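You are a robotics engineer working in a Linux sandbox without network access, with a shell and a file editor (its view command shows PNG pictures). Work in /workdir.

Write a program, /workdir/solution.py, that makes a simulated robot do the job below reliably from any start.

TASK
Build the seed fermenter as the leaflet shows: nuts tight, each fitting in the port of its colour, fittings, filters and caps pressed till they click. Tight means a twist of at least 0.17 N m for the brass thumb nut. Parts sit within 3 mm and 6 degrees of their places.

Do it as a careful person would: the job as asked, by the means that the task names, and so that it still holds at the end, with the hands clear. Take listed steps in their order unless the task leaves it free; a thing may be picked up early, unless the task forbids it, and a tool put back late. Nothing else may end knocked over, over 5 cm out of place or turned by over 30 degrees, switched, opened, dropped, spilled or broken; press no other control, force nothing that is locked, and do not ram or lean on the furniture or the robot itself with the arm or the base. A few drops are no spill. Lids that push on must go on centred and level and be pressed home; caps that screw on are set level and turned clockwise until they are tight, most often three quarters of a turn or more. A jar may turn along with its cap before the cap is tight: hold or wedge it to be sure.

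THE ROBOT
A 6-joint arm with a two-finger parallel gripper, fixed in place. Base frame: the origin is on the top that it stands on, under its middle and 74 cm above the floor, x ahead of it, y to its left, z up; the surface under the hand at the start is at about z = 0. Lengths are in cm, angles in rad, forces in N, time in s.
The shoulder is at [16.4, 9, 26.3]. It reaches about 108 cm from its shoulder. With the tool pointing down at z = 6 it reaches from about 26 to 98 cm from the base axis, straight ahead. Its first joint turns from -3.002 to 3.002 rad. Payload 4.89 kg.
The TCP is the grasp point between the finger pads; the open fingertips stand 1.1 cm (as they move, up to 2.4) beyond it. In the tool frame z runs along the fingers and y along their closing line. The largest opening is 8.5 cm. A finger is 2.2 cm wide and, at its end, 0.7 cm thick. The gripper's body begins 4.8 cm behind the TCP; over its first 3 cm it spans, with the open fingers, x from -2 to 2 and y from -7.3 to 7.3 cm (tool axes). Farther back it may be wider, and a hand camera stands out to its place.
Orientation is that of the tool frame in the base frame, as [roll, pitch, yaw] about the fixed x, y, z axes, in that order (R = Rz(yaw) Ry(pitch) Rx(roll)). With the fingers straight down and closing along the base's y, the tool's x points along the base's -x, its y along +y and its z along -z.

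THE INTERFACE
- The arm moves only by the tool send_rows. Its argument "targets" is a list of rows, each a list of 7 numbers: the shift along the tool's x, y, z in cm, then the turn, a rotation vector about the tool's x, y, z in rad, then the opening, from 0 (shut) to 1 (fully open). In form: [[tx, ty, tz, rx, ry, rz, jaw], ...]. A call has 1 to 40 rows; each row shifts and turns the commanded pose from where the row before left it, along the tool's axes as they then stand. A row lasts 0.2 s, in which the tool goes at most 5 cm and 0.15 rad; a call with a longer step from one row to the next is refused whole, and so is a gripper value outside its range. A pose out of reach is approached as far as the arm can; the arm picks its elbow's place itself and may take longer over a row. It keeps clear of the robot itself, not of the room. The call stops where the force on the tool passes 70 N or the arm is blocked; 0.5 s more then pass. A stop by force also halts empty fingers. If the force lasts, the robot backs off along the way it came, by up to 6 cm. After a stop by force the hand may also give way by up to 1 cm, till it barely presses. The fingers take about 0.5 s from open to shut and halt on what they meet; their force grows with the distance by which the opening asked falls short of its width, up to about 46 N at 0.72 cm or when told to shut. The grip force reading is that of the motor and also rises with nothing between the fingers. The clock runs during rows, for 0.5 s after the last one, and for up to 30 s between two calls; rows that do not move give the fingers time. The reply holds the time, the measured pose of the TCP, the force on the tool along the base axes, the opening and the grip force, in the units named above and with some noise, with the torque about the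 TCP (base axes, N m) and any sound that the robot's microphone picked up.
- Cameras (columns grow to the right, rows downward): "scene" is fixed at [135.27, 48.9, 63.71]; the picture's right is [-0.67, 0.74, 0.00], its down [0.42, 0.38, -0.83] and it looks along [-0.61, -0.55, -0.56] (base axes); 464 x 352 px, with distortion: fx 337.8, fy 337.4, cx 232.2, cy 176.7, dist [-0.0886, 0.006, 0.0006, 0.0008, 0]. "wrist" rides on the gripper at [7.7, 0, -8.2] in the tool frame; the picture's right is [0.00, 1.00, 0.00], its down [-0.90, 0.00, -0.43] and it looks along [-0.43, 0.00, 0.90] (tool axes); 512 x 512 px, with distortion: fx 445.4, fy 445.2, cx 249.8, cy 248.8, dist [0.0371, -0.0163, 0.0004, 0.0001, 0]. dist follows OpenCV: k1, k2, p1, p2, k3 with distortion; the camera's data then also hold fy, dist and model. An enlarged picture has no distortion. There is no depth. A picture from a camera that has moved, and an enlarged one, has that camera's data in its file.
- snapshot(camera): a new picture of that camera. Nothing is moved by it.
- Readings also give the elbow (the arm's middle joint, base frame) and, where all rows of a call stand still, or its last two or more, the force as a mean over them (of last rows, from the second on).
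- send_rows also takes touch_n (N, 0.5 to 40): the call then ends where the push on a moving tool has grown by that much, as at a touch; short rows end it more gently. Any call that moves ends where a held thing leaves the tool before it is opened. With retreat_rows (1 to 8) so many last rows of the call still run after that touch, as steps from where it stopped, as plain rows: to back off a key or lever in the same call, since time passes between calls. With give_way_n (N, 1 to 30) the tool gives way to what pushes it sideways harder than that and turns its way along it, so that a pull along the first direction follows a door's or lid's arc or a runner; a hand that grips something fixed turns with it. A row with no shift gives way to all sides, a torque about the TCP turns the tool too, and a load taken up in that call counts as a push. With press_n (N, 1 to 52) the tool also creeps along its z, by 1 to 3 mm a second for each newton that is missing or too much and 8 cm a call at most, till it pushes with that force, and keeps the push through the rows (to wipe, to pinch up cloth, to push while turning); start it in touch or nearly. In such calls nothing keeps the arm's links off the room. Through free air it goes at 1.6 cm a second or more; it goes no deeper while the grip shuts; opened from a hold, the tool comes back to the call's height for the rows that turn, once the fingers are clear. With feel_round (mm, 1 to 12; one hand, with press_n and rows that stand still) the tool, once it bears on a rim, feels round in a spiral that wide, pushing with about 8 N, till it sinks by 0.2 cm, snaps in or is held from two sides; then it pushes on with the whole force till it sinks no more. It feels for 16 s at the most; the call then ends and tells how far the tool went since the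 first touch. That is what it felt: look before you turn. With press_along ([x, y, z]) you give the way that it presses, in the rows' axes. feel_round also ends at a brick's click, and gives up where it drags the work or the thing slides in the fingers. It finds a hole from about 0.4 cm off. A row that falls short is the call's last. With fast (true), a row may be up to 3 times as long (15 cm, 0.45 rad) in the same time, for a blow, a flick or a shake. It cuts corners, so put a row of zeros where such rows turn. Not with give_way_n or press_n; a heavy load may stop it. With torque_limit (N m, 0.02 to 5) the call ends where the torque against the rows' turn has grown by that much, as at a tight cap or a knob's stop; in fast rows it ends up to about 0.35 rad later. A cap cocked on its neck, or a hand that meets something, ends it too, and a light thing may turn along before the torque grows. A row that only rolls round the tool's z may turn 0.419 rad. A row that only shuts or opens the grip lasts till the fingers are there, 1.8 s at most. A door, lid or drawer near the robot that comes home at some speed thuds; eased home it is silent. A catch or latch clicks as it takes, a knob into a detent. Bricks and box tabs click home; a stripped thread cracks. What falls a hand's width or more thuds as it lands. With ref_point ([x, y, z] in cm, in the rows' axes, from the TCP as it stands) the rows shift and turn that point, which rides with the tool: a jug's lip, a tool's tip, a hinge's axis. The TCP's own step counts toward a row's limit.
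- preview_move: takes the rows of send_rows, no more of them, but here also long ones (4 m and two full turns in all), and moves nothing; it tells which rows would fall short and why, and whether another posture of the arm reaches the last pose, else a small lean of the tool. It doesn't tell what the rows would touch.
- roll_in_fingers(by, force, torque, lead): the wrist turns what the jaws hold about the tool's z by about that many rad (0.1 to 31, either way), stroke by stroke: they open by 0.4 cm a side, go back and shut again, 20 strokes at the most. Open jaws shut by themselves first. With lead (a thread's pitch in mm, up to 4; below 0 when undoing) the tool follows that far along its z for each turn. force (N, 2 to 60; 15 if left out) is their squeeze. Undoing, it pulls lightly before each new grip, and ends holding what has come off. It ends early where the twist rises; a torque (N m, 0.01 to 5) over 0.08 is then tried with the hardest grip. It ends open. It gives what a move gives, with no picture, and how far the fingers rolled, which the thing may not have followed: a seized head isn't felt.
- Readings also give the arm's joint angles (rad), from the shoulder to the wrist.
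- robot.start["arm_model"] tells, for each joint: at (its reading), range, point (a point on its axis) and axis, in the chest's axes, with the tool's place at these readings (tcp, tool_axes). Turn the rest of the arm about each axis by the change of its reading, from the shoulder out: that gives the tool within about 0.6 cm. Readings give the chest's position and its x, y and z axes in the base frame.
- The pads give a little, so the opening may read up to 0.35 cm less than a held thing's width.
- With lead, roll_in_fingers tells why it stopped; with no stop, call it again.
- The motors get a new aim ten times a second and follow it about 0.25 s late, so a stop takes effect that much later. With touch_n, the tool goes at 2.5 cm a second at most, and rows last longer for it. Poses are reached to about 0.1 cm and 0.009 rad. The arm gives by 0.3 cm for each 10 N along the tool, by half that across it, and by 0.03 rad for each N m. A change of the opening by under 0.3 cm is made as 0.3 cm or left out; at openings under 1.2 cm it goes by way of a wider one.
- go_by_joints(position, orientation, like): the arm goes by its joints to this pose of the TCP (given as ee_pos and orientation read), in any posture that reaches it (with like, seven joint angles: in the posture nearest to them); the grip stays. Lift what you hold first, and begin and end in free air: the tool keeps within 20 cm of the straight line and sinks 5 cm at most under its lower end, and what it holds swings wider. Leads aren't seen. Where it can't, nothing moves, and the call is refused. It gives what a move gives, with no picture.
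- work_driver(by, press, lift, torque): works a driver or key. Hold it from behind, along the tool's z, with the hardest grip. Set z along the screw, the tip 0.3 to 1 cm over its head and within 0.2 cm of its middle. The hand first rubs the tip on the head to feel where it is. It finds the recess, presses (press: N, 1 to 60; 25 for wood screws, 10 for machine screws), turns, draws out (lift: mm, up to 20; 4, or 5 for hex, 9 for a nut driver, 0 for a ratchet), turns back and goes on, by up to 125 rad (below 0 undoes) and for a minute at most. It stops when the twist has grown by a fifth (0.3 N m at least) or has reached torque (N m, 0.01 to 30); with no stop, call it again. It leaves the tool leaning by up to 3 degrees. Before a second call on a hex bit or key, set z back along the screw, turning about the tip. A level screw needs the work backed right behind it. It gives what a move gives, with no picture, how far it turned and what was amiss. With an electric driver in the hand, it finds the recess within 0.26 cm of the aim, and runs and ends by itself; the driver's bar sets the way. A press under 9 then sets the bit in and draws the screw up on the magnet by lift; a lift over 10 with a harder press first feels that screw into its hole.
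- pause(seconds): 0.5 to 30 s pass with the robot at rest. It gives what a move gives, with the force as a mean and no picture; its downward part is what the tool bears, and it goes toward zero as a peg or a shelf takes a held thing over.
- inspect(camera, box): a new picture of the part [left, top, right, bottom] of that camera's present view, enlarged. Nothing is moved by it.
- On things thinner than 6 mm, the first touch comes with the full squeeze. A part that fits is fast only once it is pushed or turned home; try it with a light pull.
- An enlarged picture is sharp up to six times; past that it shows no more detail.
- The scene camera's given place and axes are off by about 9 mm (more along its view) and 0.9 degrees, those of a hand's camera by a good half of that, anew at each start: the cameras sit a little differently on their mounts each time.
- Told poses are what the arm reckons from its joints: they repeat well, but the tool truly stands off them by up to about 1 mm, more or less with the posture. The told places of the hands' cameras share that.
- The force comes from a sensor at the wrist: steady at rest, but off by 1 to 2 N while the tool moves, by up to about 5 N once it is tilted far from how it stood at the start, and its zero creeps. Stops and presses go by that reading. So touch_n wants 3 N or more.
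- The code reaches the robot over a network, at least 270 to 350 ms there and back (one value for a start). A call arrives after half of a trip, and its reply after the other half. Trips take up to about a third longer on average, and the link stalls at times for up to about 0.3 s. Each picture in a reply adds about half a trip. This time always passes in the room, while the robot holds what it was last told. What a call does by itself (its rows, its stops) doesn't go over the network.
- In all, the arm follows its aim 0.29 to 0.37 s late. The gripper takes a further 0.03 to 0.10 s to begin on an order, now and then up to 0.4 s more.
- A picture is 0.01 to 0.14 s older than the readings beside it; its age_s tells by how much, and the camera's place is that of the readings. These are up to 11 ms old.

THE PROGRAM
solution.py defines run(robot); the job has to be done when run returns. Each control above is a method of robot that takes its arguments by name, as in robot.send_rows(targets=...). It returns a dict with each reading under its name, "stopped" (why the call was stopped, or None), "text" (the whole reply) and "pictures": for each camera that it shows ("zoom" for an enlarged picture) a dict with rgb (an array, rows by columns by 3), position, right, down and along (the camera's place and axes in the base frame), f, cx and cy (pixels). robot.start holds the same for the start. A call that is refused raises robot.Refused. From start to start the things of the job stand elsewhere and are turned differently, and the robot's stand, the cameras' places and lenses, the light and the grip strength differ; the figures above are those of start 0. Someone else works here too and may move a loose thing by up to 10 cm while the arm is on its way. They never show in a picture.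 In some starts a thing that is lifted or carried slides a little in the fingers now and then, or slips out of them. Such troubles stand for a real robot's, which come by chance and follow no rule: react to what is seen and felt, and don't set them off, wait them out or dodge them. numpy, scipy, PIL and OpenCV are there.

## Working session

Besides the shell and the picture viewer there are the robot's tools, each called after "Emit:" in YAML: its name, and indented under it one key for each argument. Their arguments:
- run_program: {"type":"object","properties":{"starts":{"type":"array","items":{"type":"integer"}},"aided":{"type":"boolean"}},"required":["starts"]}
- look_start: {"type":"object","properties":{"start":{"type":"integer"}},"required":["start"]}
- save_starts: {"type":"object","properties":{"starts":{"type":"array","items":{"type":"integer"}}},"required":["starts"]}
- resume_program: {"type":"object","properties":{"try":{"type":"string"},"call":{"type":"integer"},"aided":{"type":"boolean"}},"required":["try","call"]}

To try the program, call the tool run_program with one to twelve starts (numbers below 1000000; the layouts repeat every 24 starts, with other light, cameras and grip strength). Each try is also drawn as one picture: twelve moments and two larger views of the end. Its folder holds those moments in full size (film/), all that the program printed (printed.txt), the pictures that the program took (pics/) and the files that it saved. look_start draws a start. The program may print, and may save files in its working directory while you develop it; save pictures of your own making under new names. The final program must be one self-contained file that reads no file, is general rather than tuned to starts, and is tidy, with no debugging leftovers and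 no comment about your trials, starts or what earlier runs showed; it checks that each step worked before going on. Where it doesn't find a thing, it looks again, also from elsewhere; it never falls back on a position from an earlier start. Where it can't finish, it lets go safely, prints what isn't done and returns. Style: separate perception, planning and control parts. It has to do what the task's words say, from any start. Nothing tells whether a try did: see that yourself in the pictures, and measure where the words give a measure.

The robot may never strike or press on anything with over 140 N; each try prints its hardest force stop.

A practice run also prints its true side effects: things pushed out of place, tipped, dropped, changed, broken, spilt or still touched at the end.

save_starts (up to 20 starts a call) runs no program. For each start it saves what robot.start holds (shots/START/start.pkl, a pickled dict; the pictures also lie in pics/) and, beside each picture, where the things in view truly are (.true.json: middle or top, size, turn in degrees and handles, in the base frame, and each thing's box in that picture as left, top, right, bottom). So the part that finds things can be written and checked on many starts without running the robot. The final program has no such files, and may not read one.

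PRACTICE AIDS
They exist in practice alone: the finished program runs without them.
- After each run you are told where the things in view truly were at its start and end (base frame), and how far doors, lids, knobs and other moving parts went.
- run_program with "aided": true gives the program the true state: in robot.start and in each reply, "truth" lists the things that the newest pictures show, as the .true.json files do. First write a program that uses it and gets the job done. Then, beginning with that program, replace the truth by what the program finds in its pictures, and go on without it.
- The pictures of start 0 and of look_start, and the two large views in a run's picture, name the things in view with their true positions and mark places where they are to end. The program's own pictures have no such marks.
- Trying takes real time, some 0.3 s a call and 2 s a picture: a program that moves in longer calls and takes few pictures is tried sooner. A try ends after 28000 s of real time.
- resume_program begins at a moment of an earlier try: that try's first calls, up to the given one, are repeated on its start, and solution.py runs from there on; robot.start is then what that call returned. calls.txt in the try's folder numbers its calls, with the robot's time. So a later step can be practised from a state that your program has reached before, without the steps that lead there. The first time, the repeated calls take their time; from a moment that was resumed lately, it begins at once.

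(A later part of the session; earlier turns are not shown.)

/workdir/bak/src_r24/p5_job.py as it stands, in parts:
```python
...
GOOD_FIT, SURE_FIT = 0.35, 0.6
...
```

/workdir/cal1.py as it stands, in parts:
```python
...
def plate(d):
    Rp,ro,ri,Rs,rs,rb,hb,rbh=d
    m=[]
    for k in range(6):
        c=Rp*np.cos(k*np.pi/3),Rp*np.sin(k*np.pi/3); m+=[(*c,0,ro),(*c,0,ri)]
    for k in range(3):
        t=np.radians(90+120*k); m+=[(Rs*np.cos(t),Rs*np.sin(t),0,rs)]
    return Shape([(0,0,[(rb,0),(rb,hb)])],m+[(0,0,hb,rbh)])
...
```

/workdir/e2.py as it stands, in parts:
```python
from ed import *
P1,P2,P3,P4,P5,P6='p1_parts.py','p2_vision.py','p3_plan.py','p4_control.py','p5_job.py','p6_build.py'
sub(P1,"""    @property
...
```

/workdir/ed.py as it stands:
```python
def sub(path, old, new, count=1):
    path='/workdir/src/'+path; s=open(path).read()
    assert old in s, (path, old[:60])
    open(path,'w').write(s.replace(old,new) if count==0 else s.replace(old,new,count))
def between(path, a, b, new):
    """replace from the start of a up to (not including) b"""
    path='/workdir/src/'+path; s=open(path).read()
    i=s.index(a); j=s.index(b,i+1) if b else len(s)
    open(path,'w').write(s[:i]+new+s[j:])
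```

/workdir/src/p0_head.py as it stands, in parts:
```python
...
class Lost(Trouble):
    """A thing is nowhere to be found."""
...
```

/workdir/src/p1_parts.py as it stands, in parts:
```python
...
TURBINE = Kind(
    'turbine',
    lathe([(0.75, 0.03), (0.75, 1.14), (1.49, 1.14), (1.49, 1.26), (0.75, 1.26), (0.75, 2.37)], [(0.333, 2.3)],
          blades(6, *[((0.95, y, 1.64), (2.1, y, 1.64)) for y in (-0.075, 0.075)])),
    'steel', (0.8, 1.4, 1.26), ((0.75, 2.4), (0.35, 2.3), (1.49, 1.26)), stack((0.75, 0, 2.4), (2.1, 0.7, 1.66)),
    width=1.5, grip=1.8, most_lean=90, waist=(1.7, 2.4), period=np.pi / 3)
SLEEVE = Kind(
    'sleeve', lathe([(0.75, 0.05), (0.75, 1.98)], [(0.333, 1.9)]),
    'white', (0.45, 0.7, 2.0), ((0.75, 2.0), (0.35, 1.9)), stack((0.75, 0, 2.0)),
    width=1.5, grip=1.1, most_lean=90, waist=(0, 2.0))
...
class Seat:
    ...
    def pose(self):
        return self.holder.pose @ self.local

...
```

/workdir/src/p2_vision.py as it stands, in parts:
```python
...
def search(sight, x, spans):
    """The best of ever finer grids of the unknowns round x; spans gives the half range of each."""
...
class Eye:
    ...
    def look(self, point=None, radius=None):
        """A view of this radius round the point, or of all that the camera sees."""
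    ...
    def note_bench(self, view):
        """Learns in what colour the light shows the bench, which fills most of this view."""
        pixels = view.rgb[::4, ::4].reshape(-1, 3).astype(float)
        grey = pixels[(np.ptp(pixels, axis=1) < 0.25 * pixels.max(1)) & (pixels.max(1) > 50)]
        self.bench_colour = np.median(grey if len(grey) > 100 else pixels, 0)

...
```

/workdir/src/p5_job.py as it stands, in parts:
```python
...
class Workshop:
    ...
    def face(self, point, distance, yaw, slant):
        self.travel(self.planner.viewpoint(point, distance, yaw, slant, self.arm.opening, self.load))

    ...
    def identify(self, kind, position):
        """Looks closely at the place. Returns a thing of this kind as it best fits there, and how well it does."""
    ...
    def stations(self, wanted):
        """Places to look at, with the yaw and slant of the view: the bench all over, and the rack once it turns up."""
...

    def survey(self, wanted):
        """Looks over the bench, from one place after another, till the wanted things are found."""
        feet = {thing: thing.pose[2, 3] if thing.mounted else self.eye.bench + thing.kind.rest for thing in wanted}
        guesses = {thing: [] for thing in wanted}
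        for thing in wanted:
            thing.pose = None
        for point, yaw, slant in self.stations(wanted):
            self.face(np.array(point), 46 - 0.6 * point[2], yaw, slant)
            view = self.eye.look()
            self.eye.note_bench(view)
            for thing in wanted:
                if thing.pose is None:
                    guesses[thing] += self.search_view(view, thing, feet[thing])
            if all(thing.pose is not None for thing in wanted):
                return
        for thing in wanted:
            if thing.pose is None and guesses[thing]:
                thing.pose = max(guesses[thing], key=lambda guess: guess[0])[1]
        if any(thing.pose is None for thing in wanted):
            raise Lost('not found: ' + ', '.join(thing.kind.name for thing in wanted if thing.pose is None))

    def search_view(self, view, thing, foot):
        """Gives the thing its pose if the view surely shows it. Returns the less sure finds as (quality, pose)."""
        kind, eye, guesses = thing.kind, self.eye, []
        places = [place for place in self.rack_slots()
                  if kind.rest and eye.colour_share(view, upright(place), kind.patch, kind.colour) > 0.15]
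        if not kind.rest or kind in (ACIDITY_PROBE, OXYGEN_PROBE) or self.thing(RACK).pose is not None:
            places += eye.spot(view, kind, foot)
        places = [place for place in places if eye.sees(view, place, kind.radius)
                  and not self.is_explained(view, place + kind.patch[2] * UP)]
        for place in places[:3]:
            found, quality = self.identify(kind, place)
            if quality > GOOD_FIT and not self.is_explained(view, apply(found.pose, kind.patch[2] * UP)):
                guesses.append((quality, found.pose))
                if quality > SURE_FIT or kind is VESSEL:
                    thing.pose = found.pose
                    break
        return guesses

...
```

View /workdir/v/a.png

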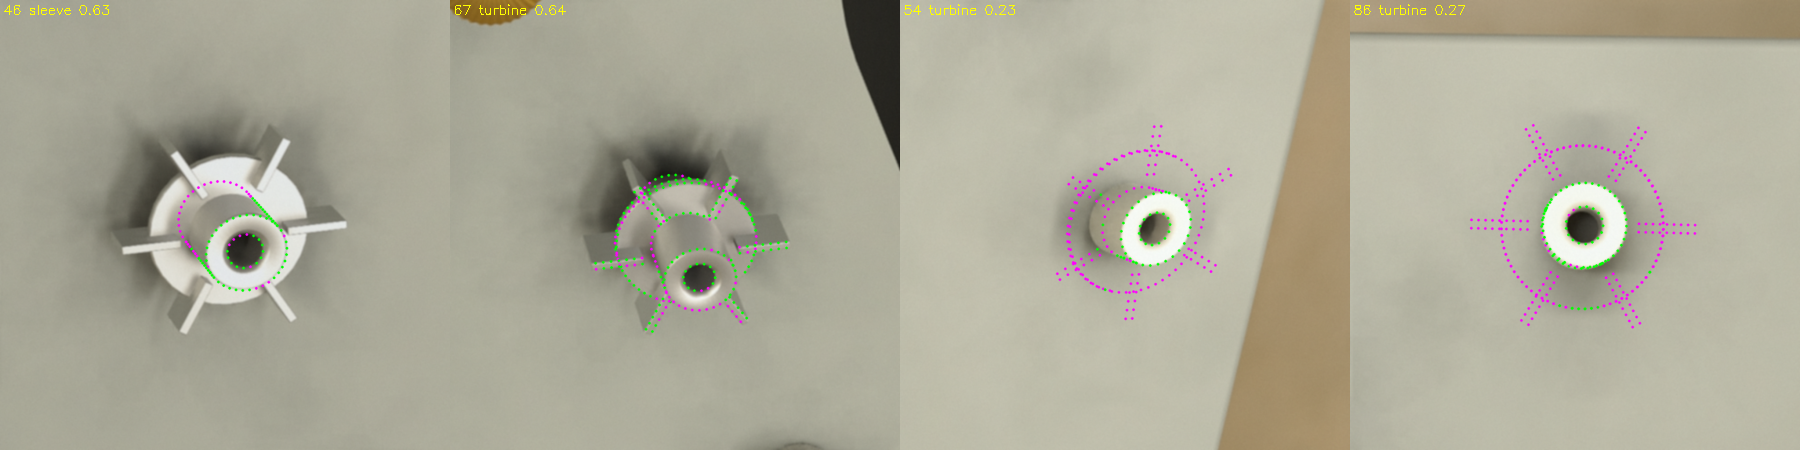

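```bash
cd /workdir; cat > e_.py <<'E'
from ed import *
between('p5_job.py','    def survey(','    def search_view(','''    def survey(self, wanted):
        """Finds the wanted things, which stand upright; if one is missing, all are sought anew from other sides."""
        feet = {thing: thing.pose[2, 3] if thing.mounted else self.eye.bench + thing.kind.rest for thing in wanted}
        for swing in (0.0, 1.2, -1.2):
            self.sweep(feet, swing)
            if all(thing.pose is not None for thing in wanted):
                return
        raise Lost('not found: ' + ', '.join(thing.kind.name for thing in wanted if thing.pose is None))

    def sweep(self, feet, swing):
        """Looks over the bench, from one place after another, for things that stand at these heights."""
        guesses = {thing: [] for thing in feet}
        for thing in feet:
            thing.pose = None
        for point, yaw, slant in self.stations(feet):
            self.face(np.array(point), 46 - 0.6 * point[2], yaw + swing, slant)
            view = self.eye.look()
            self.eye.note_bench(view)
            for thing, foot in feet.items():
                if thing.pose is None:
                    guesses[thing] += self.search_view(view, thing, foot)
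            if all(thing.pose is not None for thing in feet):
                return
        for thing in feet:
            if thing.pose is None and guesses[thing]:
                thing.pose = max(guesses[thing], key=lambda guess: guess[0])[1]

''')
sub('p5_job.py',"""            found, quality = self.identify(kind, place)
""","""            found, quality = self.identify(kind, place)
            if kind is SLEEVE and quality > GOOD_FIT and self.identify(TURBINE, place)[1] > 0.45:
                continue  # the turbine's hub looks just like the sleeve
""")
E
python3 e_.py; for s in 72 73 74 75 76 77 79 80 81 82 83; do echo -n "$s: "; awk '/CHECKPOINT 12/{on=1} /CHECKPOINT 20/{on=0} on' runs/036_start$s/log.txt | python3 -c "
import sys,re
o=[]
for l in sys.stdin:
    if 'CHECKPOINT' in l: o.append('|')
    m=re.search(r\"roll_in_fingers.*'torque': ([\d.]+)\",l)
    if m: o.append(m[1][1:]+('+' if 'rose to the torque' in l else '-'))
    m=re.search(r'fit head plate.* d \[(.*?)\]',l)
    if m:
        d=list(map(float,m[1].split()))
        if abs(d[5])>0.25: o.append('(%.1f)'%d[5])
print(' '.join(o))"; done
```

```text
72: | .35+ (0.7) | .35+ (-0.8) | .35+ (-0.3) | .35+ | .35+ | .35+ | .35+ | .35+
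73: | .35+ (0.5) | .35+ (-0.6) | .35+ (-0.3) | .35+ | .35+ | .35+ (-0.3) | .35+ | .35+
74: | .35+ (0.7) | .35- .35+ (-1.0) | .35+ (-1.0) | .35+ | .35+ | .35+ | .35+ | .35+ (-0.3)
75: | .35+ (0.5) | .35- .35- .35+ (-0.5) | .35+ | .35+ | .35+ (-0.4) | .35+ (-0.4) | .35+ | .35+
76: | .35+ | .35- .35- .35+ (-0.4) | .35+ | .35+ | .35+ | .35+ | .35+ | .35+
77: | .35+ | .35+ | .35+ | .35+ | .35+ | .35+ | .35+ | .35+
79: | .35+ | .35- .35+ (-0.6) | .35+ (-1.0) | .35+ (0.4) | .35+ (-0.5) | .35+ (-0.3) | .35+ | .35+ (-0.6)
80: | .35+ (0.7) | .35- .35+ (-1.0) | .35+ (-1.3) | .35+ | .35+ | .35+ (-0.3) | .35+ | .35+
81: | .35+ (0.7) | .35- .35+ (-0.8) | .35+ (-0.5) | .35+ | .35+ | .35+ | .35+ | .35+
82: | .35+ (0.3) | .35- .35- .35+ (-0.7) | .35+ | .35+ | .35+ | .35+ | .35+ | .35+
83: | .35+ | .35- .35+ (-0.3) | .35+ (-0.3) | .35+ | .35+ | .35+ | .35+ | .35+
```

```bash
cd /workdir && ls && wc -l src/*.py solution.py && cat build.sh
```

```text
a_.py
an1.py
b_.py
bak
base.py
build.sh
cal1.py
cal2.py
cal3.py
cal4.py
cal5.py
cal6.py
cfg.json
cl.py
dev.py
dev2.py
e1.py
e2.py
e_.py
ed.py
idstat.py
keep
lg.sh
lgd.sh
mont.py
mount0.pkl
o1.txt
o2.txt
pics
qs.py
runs
shots
solution.py
src
start0
t1.py
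t10.py
t11.py
t12.py
t13.py
t2.py
t3.py
t4.py
t5.py
t6.py
t7.py
t8.py
t9.py
v
x1.py
x2.py
x3.py
x4.py
x5.py
x6.py
x7.py
   156 src/devtail.py
    89 src/kin.py
    92 src/p0_head.py
   330 src/p1_parts.py
   454 src/p2_vision.py
   393 src/p3_plan.py
   117 src/p4_control.py
   384 src/p5_job.py
   390 src/p6_build.py
   203 src/vis.py
  2308 solution.py
  4916 total
#!/bin/bash
# build.sh [final] | build.sh '{"stop":"sleeve","resume":[10,120],"script":"x.py"}'
cd /workdir
if [ "$1" = final ]; then cat src/p[0-9]*.py > solution.py; else cat src/p[0-9]*.py src/devtail.py > solution.py; echo "${1:-{\}}" > cfg.json; fi
python3 -m py_compile solution.py && rm -rf __pycache__
```

```bash
cd /workdir && cat src/p0_head.py src/p1_parts.py
```

```text
"""Builds the seed fermenter of the leaflet.

The program has five parts: what is known of the parts, perception (their edges are fitted to pictures
of the wrist camera), planning (reach and clearance), control (moves and touches) and the job itself.
Lengths are in cm, angles in rad, forces in N. A pose is a 4 x 4 matrix, in the base frame unless named otherwise.
"""
from dataclasses import dataclass
from functools import cached_property
from itertools import product, repeat

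import cv2
import numpy as np
from scipy.optimize import linear_sum_assignment
from scipy.spatial.distance import cdist
from scipy.spatial.transform import Rotation

UP = np.array([0.0, 0.0, 1.0])
inverse, norm = np.linalg.inv, np.linalg.norm


class Trouble(Exception):
    """A step did not work out."""


class Lost(Trouble):
    """A thing is nowhere to be found."""


class Missing(Trouble):
    """A thing is not where it was last seen."""

    def __init__(self, thing, how='is not where it was'):
        super().__init__(f'the {thing.kind.name} {how}')
        self.thing = thing


def turn(vector):
    return cv2.Rodrigues(np.array(vector, float))[0]


def turn_between(a, b):
    """Rotation vector, in the base axes, that takes pose a's axes to pose b's."""
    return Rotation.from_matrix(b[:3, :3] @ a[:3, :3].T).as_rotvec()


def frame(position=(0, 0, 0), axes=np.eye(3)):
    pose = np.eye(4)
    pose[:3, :3], pose[:3, 3] = axes, position
    return pose


def upright(position, yaw=0.0):
    return frame(position, turn(yaw * UP))


def moved(pose, shift=(0, 0, 0), spin=(0, 0, 0), pivot=None):
    """The pose turned about the pivot (its own origin if none is given), then shifted."""
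    pivot = pose[:3, 3] if pivot is None else pivot
    axes = turn(spin)
    return frame(pivot + axes @ (pose[:3, 3] - pivot) + shift, axes @ pose[:3, :3])


def apply(pose, points):
    return np.asarray(points, float) @ pose[:3, :3].T + pose[:3, 3]


def unit(vector):
    return np.asarray(vector, float) / max(norm(vector), 1e-9)


def polar(radius, angle):
    return radius * np.cos(angle), radius * np.sin(angle)


def wrap(angle, period=2 * np.pi):
    return (angle + period / 2) % period - period / 2


def yaw_of(pose):
    return np.arctan2(pose[1, 0] - pose[0, 1], pose[0, 0] + pose[1, 1])


def levelled(pose):
    """Only the pose's place and turn on the bench."""
    return upright(pose[:3, 3] * (1, 1, 0), yaw_of(pose))


def lean_of(pose):
    """Rotation vector that stands the pose's z axis upright."""
    return unit(np.cross(pose[:3, 2], UP)) * np.arccos(np.clip(pose[2, 2], -1, 1))


# ------------------------------------------------------------------------------------------------
# The parts
# ------------------------------------------------------------------------------------------------

class Shape:
    """Upright round bodies (x, y, outline of (radius, height)), drawn circles (x, y, z, radius) and straight edges.

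    Screens are further bodies that hide what lies behind them but have no edges of their own.
    """

    def __init__(self, bodies, circles=(), lines=(), screens=()):
        self.bodies = [(x, y, np.array(outline, float)) for x, y, outline in bodies]
        self.drawn = len(circles)
        self.circles = list(circles) + [(x, y, z, r) for x, y, outline in self.bodies for r, z in outline]
        self.lines = [(np.array(a, float), np.array(b, float)) for a, b in lines]
        self.cones = np.array([(x, y, *a, *b) for x, y, outline in list(bodies) + list(screens)
                               for a, b in zip(outline, outline[1:]) if b[1] - a[1] > 0.03]).reshape(-1, 6)

    def outline_edges(self, eye):
        """The straight sides of the bodies, as an eye at this place sees them."""
        for x, y, outline in self.bodies:
            far, toward = np.hypot(eye[0] - x, eye[1] - y), np.arctan2(eye[1] - y, eye[0] - x)
            for (r0, z0), (r1, z1) in zip(outline, outline[1:]):
                if z1 - z0 > 0.2:
                    cosine = (r0 + (r1 - r0) / (z1 - z0) * (eye[2] - z0)) / max(far, 1e-6)
                    for angle in toward + np.arccos(cosine) * np.array([1, -1]) if abs(cosine) < 0.98 else ():
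                        yield np.r_[polar(r0, angle), z0] + [x, y, 0], np.r_[polar(r1, angle), z1] + [x, y, 0]

    def edges(self, eye, gap):
        """Points about gap apart, and their tangents, on the edges that an eye at this place can see."""
        points, tangents, lifts = [], [], []
        for index, (x, y, z, r) in enumerate(self.circles):
            a = np.linspace(0, 2 * np.pi, int(np.clip(2 * np.pi * r / gap, 14, 100)), endpoint=False)
            points.append(np.c_[x + r * np.cos(a), y + r * np.sin(a), z + 0 * a])
            tangents.append(np.c_[-np.sin(a), np.cos(a), 0 * a])
            lifts.append(np.full(len(a), 0.12 * np.sign(eye[2] - z) * (index < self.drawn)))
        for a, b in self.lines + list(self.outline_edges(eye)):
            count = int(np.clip(norm(b - a) / gap, 1, 40))
            points.append(a + np.outer((np.arange(count) + 0.5) / count, b - a))
            tangents.append(np.tile(unit(b - a), (count, 1)))
            lifts.append(np.zeros(count))
        points, tangents = np.vstack(points), np.vstack(tangents)
        seen = ~self.hides(points + np.outer(np.concatenate(lifts), UP), eye, -0.012)
        return points[seen], tangents[seen]

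    def hides(self, points, eye, margin):
        """Which of the points lie behind the shape, grown by the margin, for an eye at this place."""
        x, y, r0, z0, r1, z1 = self.cones.T[:, :, None]
        rx, ry, rz = (eye - points).T
        rz = np.where(abs(rz) < 1e-6, 1e-6, rz)
        dx, dy, z = points[:, 0] - x, points[:, 1] - y, points[:, 2]
        a, b = (z0 - margin - z) / rz, (z1 + margin - z) / rz
        first, last = np.maximum(np.minimum(a, b), 0), np.minimum(np.maximum(a, b), 1)
        nearest = np.clip(-(dx * rx + dy * ry) / np.maximum(rx * rx + ry * ry, 1e-9), first, last)
        inside = np.zeros(dx.shape, bool)
        for t in (nearest, first, last):
            radius = r0 + (r1 - r0) * np.clip((z + t * rz - z0) / (z1 - z0), 0, 1) + margin
            inside |= np.hypot(dx + t * rx, dy + t * ry) < radius
        return (inside & (first < last)).any(0)


def lathe(outline, circles=(), lines=()):
    """A shape that is round about its z axis; circles are given as (radius, height)."""
    return Shape([(0, 0, outline)], [(0, 0, z, r) for r, z in circles], lines)


def blades(count, *edges):
    return [(turn(angle * UP) @ a, turn(angle * UP) @ b)
            for angle in np.arange(count) * 2 * np.pi / count for a, b in edges]


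@dataclass(frozen=True, eq=False)
class Kind:
    """What is known of a part. Heights are in its own frame: from its foot, or from a fitting's shoulder."""
    name: str
    shape: Shape
    colour: str
    patch: tuple             # inner radius, outer radius and height of a face of that colour
    signs: tuple             # circles (radius, height) by which it is spotted from above
    bulk: tuple              # rings (x, y, inner radius, outer radius, bottom, top) that it fills
    width: float = 0.0       # between the fingers
    grip: float = 0.0        # height down to which the fingertips may reach
    wall: float = 0.0        # distance of the grasp from its axis
    rest: float = 0.0        # height of its frame above the bench before it is fitted
    period: float = 0.0      # turn after which it looks the same; 0 if it is round
    most_lean: int = 180     # in degrees; 90 if it is the same upside down
    waist: tuple = (0, 0)    # heights between which it has that width
    whole: Shape = None      # its shape out of the rack, where more of it shows
    least_fit: float = 0.35  # share of its edges that a picture must confirm, to show it in a pose

    @cached_property
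    def bottom(self):
        return min(ring[4] for ring in self.bulk)

    @cached_property
    def top(self):
        return max(ring[5] for ring in self.bulk)

    @cached_property
    def radius(self):
        return max(np.hypot(ring[0], ring[1]) + ring[3] for ring in self.bulk)

    @cached_property
    def is_plain(self):
        """Whether it is nowhere wider than at its waist."""
        return self.radius < self.width / 2 + 0.1

    @cached_property
    def heart(self):
        """The middle of its coloured body."""
        return UP * (np.mean(self.waist) if self.is_plain else self.top / 2)

    @cached_property
    def size(self):
        """Half the length of that body."""
        return max(self.radius, np.ptp(self.waist) / 2)

    @cached_property
    def reach(self):
        """How far it reaches from there."""
        return max(np.hypot(np.hypot(x, y) + r, z - self.heart[2]) for x, y, _, r, *ends in self.bulk for z in ends)

    @cached_property
    def skin(self):
        """Points all over it, as balls of no size."""
        return np.array([(x + outer * np.cos(angle), y + outer * np.sin(angle), z, 0)
                         for x, y, _, outer, bottom, top in self.bulk
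                         for z in np.linspace(bottom, top, int((top - bottom) / 1.5) + 2)
                         for angle in np.linspace(0, 2 * np.pi, int(4 * outer) + 10, endpoint=False)])


def stack(*steps):
    """Bulk of solid cylinders (radius, bottom, top) on the axis."""
    return tuple((0, 0, 0, *step) for step in steps)


STUDS = [polar(6.6, angle) for angle in np.radians([90, 205, 335])]
PORTS = [polar(3.5, angle) for angle in np.radians(np.arange(0, 360, 60))]
COLLAR, SPINDLE_TOP, RIM, POST_TOP, STUD_TOP = 3.9, 11.5, 12.1, 12.7, 15.0
NUT_SEAT, THREAD_PITCH = 14.0, 0.1
PLATE_THICKNESS, BOSS_TOP = 1.2, 3.4
RACK_TOP, RACK_PITCH = 9.15, 4.4

SPINDLE = lathe([(0.3, COLLAR), (0.3, SPINDLE_TOP - 0.11), (0.19, SPINDLE_TOP)])
STUD_OUTLINE = [(0.3, POST_TOP), (0.3, STUD_TOP - 0.1), (0.2, STUD_TOP)]

VESSEL = Kind(
    'vessel',
    Shape([(0, 0, [(8.0, 0.1), (8.0, 2.43), (7.72, 2.75)]), SPINDLE.bodies[0]]
          + [(x, y, [(0.5, 2.75), (0.5, POST_TOP)] + STUD_OUTLINE) for x, y in STUDS],
          [(0, 0, RIM, 5.08), (0, 0, 3.37, 4.81), (0, 0, COLLAR, 0.77)]),
    'steel', (5.8, 7.6, 2.75), ((8.0, 2.4), (4.81, 3.4)),
    stack((8.0, 0, 3.4), (0.3, 0, SPINDLE_TOP)) + ((0, 0, 4.8, 5.1, 0, RIM),)
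    + tuple((x, y, 0, r, 0, top) for x, y in STUDS for r, top in ((0.5, POST_TOP), (0.3, STUD_TOP))),
    period=2 * np.pi)

TURBINE = Kind(
    'turbine',
    lathe([(0.75, 0.03), (0.75, 1.14), (1.49, 1.14), (1.49, 1.26), (0.75, 1.26), (0.75, 2.37)], [(0.333, 2.3)],
          blades(6, *[((0.95, y, 1.64), (2.1, y, 1.64)) for y in (-0.075, 0.075)])),
    'steel', (0.8, 1.4, 1.26), ((0.75, 2.4), (0.35, 2.3), (1.49, 1.26)), stack((0.75, 0, 2.4), (2.1, 0.7, 1.66)),
    width=1.5, grip=1.8, most_lean=90, waist=(1.7, 2.4), period=np.pi / 3)

SLEEVE = Kind(
    'sleeve', lathe([(0.75, 0.05), (0.75, 1.98)], [(0.333, 1.9)]),
    'white', (0.45, 0.7, 2.0), ((0.75, 2.0), (0.35, 1.9)), stack((0.75, 0, 2.0)),
    width=1.5, grip=1.1, most_lean=90, waist=(0, 2.0))

IMPELLER = Kind(
    'impeller',
    lathe([(0.75, 0.03), (0.75, 2.37)], [(0.333, 2.3)],
          blades(3, ((0.8, 0.61, 1.63), (2.2, 0.61, 1.63)), ((0.8, -0.61, 0.77), (2.2, -0.61, 0.77)),
                 ((2.2, -0.61, 0.77), (2.2, 0.61, 1.63)))),
    'teal', (0.4, 0.75, 2.4), ((0.75, 2.4), (0.35, 2.3)), stack((0.75, 0, 2.4), (2.3, 0.7, 1.7)),
    width=1.5, grip=1.82, most_lean=90, waist=(1.7, 2.4), period=2 * np.pi / 3)

SPINDLE_CAP = Kind(
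    'spindle cap', lathe([(0.75, 0.01), (0.75, 1.27), (0.62, 1.4)], [(0.35, 0.05)]),
    'purple', (0, 0.65, 1.4), ((0.75, 1.3),), stack((0.75, 0, 1.4)), width=1.5, grip=0.3, waist=(0, 1.3))

SEAL = Kind(
    'seal ring',
    Shape([], [(0, 0, 0.68, 5.35), (0, 0, 1.1, 5.35), (0, 0, 1.1, 4.3), (0, 0, 0.0, 4.3)],
          screens=[(*polar(4.825, angle), [(0.5, 0.7), (0.5, 1.05)]) for angle in np.radians(np.arange(0, 360, 8))]),
    'red', (4.4, 5.2, 1.15), ((5.35, 1.0), (4.3, 1.1)), ((0, 0, 4.3, 5.35, 0, 1.2),),
    width=1.05, grip=0.25, waist=(0.2, 1.1), wall=4.825)

PLATE = Kind(
    'head plate',
    Shape([(0, 0, [(1.1, PLATE_THICKNESS), (1.1, BOSS_TOP - 0.03)])],
          [(x, y, PLATE_THICKNESS, r) for x, y in PORTS for r in (1.197, 0.77)]
          + [(x, y, PLATE_THICKNESS - 0.08, 0.367) for x, y in STUDS],
          screens=[(0, 0, [(5.8, 0), (5.8, 1.0)])]
          + [(k * x, k * y, [(r, 0), (r, 1.0)]) for x, y in STUDS for k, r in ((0.6, 3.1), (0.85, 1.95), (1, 1.25))]),
    'beige', (1.2, 5.6, PLATE_THICKNESS), ((5.75, PLATE_THICKNESS), (1.1, BOSS_TOP)),
    stack((5.8, 0, PLATE_THICKNESS), (1.1, 0, BOSS_TOP))
    + tuple((k * x, k * y, 0, r, 0, PLATE_THICKNESS) for x, y in STUDS for k, r in ((0.7, 2.7), (1, 1.25))),
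    width=2.2, grip=1.6, waist=(PLATE_THICKNESS, BOSS_TOP), period=2 * np.pi, least_fit=0.55)

NUT = Kind(
    'thumb nut', lathe([(0.74, 0), (0.74, 0.6), (1.21, 0.64), (1.185, 1.55)], [(0.356, 1.64), (0.356, 0.08)]),
    'brass', (0.45, 1.1, 1.65), ((1.2, 1.55), (0.36, 1.63)), stack((0.7, 0, 0.6), (1.2, 0.6, 1.7)),
    width=2.4, grip=0.5, waist=(0.6, 1.6))


def fitting(name, colour, shaft, head, stem=None):
    """A fitting with a coloured head of this height on a shaft (its outline), and a stem (radius, height) on top."""
    outline = [(0.84, 0.01), (0.84, head - 0.1)]
    bulk = ((0.6, shaft[0][1], 0), (0.85, 0, head))
    if stem:
        outline += [(stem[0], head), (stem[0], head + stem[1] - 0.08)]
        bulk += ((stem[0], head, head + stem[1]),)
    return Kind(name, lathe(outline), colour, (0.55, 0.8, head), ((0.85, head - 0.1),), stack(*bulk), width=1.7,
                grip=max(head - 1.9, 0.6), rest=RACK_TOP, waist=(0, head), whole=lathe(shaft + [(0.6, 0)] + outline))


PLUG = [(0.6, -1.2)]
BUNG = fitting('blanking bung', 'black', PLUG, 2.4)
ACIDITY_PROBE = fitting('acidity probe', 'red', [(0.4, -8.1), (0.6, -7.42)], 3.0, (0.5, 0.92))
OXYGEN_PROBE = fitting('oxygen probe', 'blue', [(0.42, -8.1), (0.6, -7.92)], 3.0, (0.5, 0.92))
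SENSOR = fitting('temperature sensor', 'yellow', [(0.25, -7.9), (0.25, -1.25)] + PLUG, 2.6, (0.5, 0.92))
SPARGER = fitting('air sparger', 'green', [(0.45, -8.3), (0.45, -6.9), (0.3, -6.8), (0.3, -1.25)] + PLUG, 4.0, (0.3, 1.03))
SAMPLE_PIPE = fitting('sample pipe', 'orange', [(0.3, -8.3), (0.3, -1.25)] + PLUG, 3.0, (0.3, 1.03))
PORT_FITTINGS = (BUNG, ACIDITY_PROBE, OXYGEN_PROBE, SENSOR, SPARGER, SAMPLE_PIPE)

FINNED = ([(0.8, 0.03)]
          + [(r, 0.5 + 0.5 * fin + dz) for fin in range(8) for r, dz in ((0.8, 0), (1.09, 0), (1.09, 0.16), (0.8, 0.16))]
          + [(0.8, 4.5), (0.3, 4.6), (0.3, 5.5)])
CONDENSER = Kind(
    'condenser', lathe(FINNED), 'steel', (0.35, 1.0, 4.4), ((1.09, 4.15), (0.8, 4.5), (0.3, 5.5)),
    stack((0.5, -1.2, 0), (1.1, 0, 4.6), (0.3, 4.6, 5.6)), width=2.2, grip=2.0, rest=RACK_TOP, waist=(0.5, 4.2),
    whole=lathe([(0.5, -1.2), (0.5, 0)] + FINNED))


def air_filter(name, colour, neck, radius, face):
    shape = lathe([(neck, 0.03), (neck, 1.18), (radius, 1.18), (radius, 1.9), (0.28, 2.06), (0.28, 2.9)],
                  [(face, 2.06), (0.42, 2.06), (0.33, 0.05)])
    return Kind(name, shape, colour, (face, radius, 2.0), ((radius, 1.9),),
                stack((neck, 0, 1.1), (radius, 1.0, 2.1), (0.3, 2.1, 3.0)), width=2 * radius, grip=0.8,
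                waist=(1.15, 1.95))


INLET_FILTER = air_filter('inlet filter', 'green', 0.655, 1.3, 1.0)
EXHAUST_FILTER = air_filter('exhaust filter', 'white', 0.7, 1.7, 1.375)
SAMPLE_CAP = Kind(
    'sample cap', lathe([(0.705, 0), (0.705, 1.48), (0.54, 1.63)], [(0.35, 0.05)]),
    'orange', (0, 0.6, 1.6), ((0.7, 1.45),), stack((0.7, 0, 1.6)), width=1.4, grip=0.4, waist=(0, 1.5))

RACK = Kind(
    'rack', Shape([], screens=[(x, 0, [(1.4, RACK_TOP - 1), (1.4, RACK_TOP - 0.05)]) for x in np.arange(-14, 15, 2.0)]),
    'black', (0, 0, 0), (),
    tuple((x, 0, 0, 2.05, RACK_TOP - 2.5, RACK_TOP) for x in np.arange(-14, 15, 2.0))
    + tuple((x, 0, 0, 4.0, 0, 0.6) for x in np.arange(-12, 13, 2.0))
    + tuple((x, y, 0, 1.6, 0, 0.6) for x in (-14.4, 14.4) for y in (-2.5, 0, 2.5))
    + tuple((x, y, 0, 0.45, 0, RACK_TOP) for x in (-15.4, 15.4) for y in np.linspace(-1.4, 1.4, 5)))

ALL_PARTS = (VESSEL, PLATE, SEAL, IMPELLER, SPINDLE_CAP, *PORT_FITTINGS[1:], CONDENSER, BUNG,
             INLET_FILTER, SAMPLE_CAP, NUT, NUT, NUT, EXHAUST_FILTER, SLEEVE, TURBINE)


@dataclass(eq=False)
class Thing:
    """One part in the room. Its pose is None while its place is not known."""
    kind: Kind
    pose: np.ndarray = None
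    mounted: bool = False
    slot: np.ndarray = None       # where it hung in the rack
    last_seen: np.ndarray = None  # where on the bench it was before it went astray

    @property
    def middle(self):
        return apply(self.pose, (0, 0, (max(self.kind.bottom, 0) + self.kind.top) / 2))

    @property
    def highest(self):
        return apply(self.pose, self.kind.skin[:, :3])[:, 2].max()

    @property
    def lowest(self):
        return apply(self.pose, self.kind.skin[:, :3])[:, 2].min()

    @property
    def leans(self):
        return self.pose[2, 2] < np.cos(0.1)

    @property
    def hangs(self):
        return bool(self.kind.rest) and not self.leans and abs(self.pose[2, 3] - RACK_TOP) < 1

    @property
    def shape(self):
        return self.kind.whole if self.kind.whole and self.leans else self.kind.shape

    def gaps(self, balls):
        """The gap between the thing and each of these balls (x, y, z, radius); for far ones, a lower bound."""
        kind = self.kind
        local = (balls[:, :3] - self.pose[:3, 3]) @ self.pose[:3, :3]
        gaps = norm(local, axis=1) - np.hypot(kind.radius, max(kind.top, -kind.bottom))
        near = gaps - balls[:, 3] < 4
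        if near.any():
            x, y, inner, outer, bottom, top = np.array(kind.bulk).T[:, :, None]
            px, py, pz = local[near].T
            far = np.hypot(px - x, py - y)
            across = np.maximum(np.where(inner > 0, inner - far, -np.inf), far - outer)
            along = np.maximum(bottom - pz, pz - top)
            gaps[near] = (np.hypot(np.maximum(across, 0), np.maximum(along, 0))
                          + np.minimum(np.maximum(across, along), 0)).min(0)
        return gaps - balls[:, 3]


@dataclass
class Seat:
    """Where a part belongs: a pose in its holder's frame, and how far above that the two first meet."""
    holder: Thing
    local: np.ndarray
    entry: float

    @property
    def pose(self):
        return self.holder.pose @ self.local

    def height(self, pose):
        return (inverse(self.pose) @ pose)[2, 3]

    def holds(self, pose):
        """Whether a part in this pose is on the seat, however far down it has got."""
        local = inverse(self.pose) @ pose
        return norm(local[:2, 3]) < 0.5 and local[2, 2] > 0.98 and -0.6 < local[2, 3] < max(self.entry - 0.2, 0.3)
```

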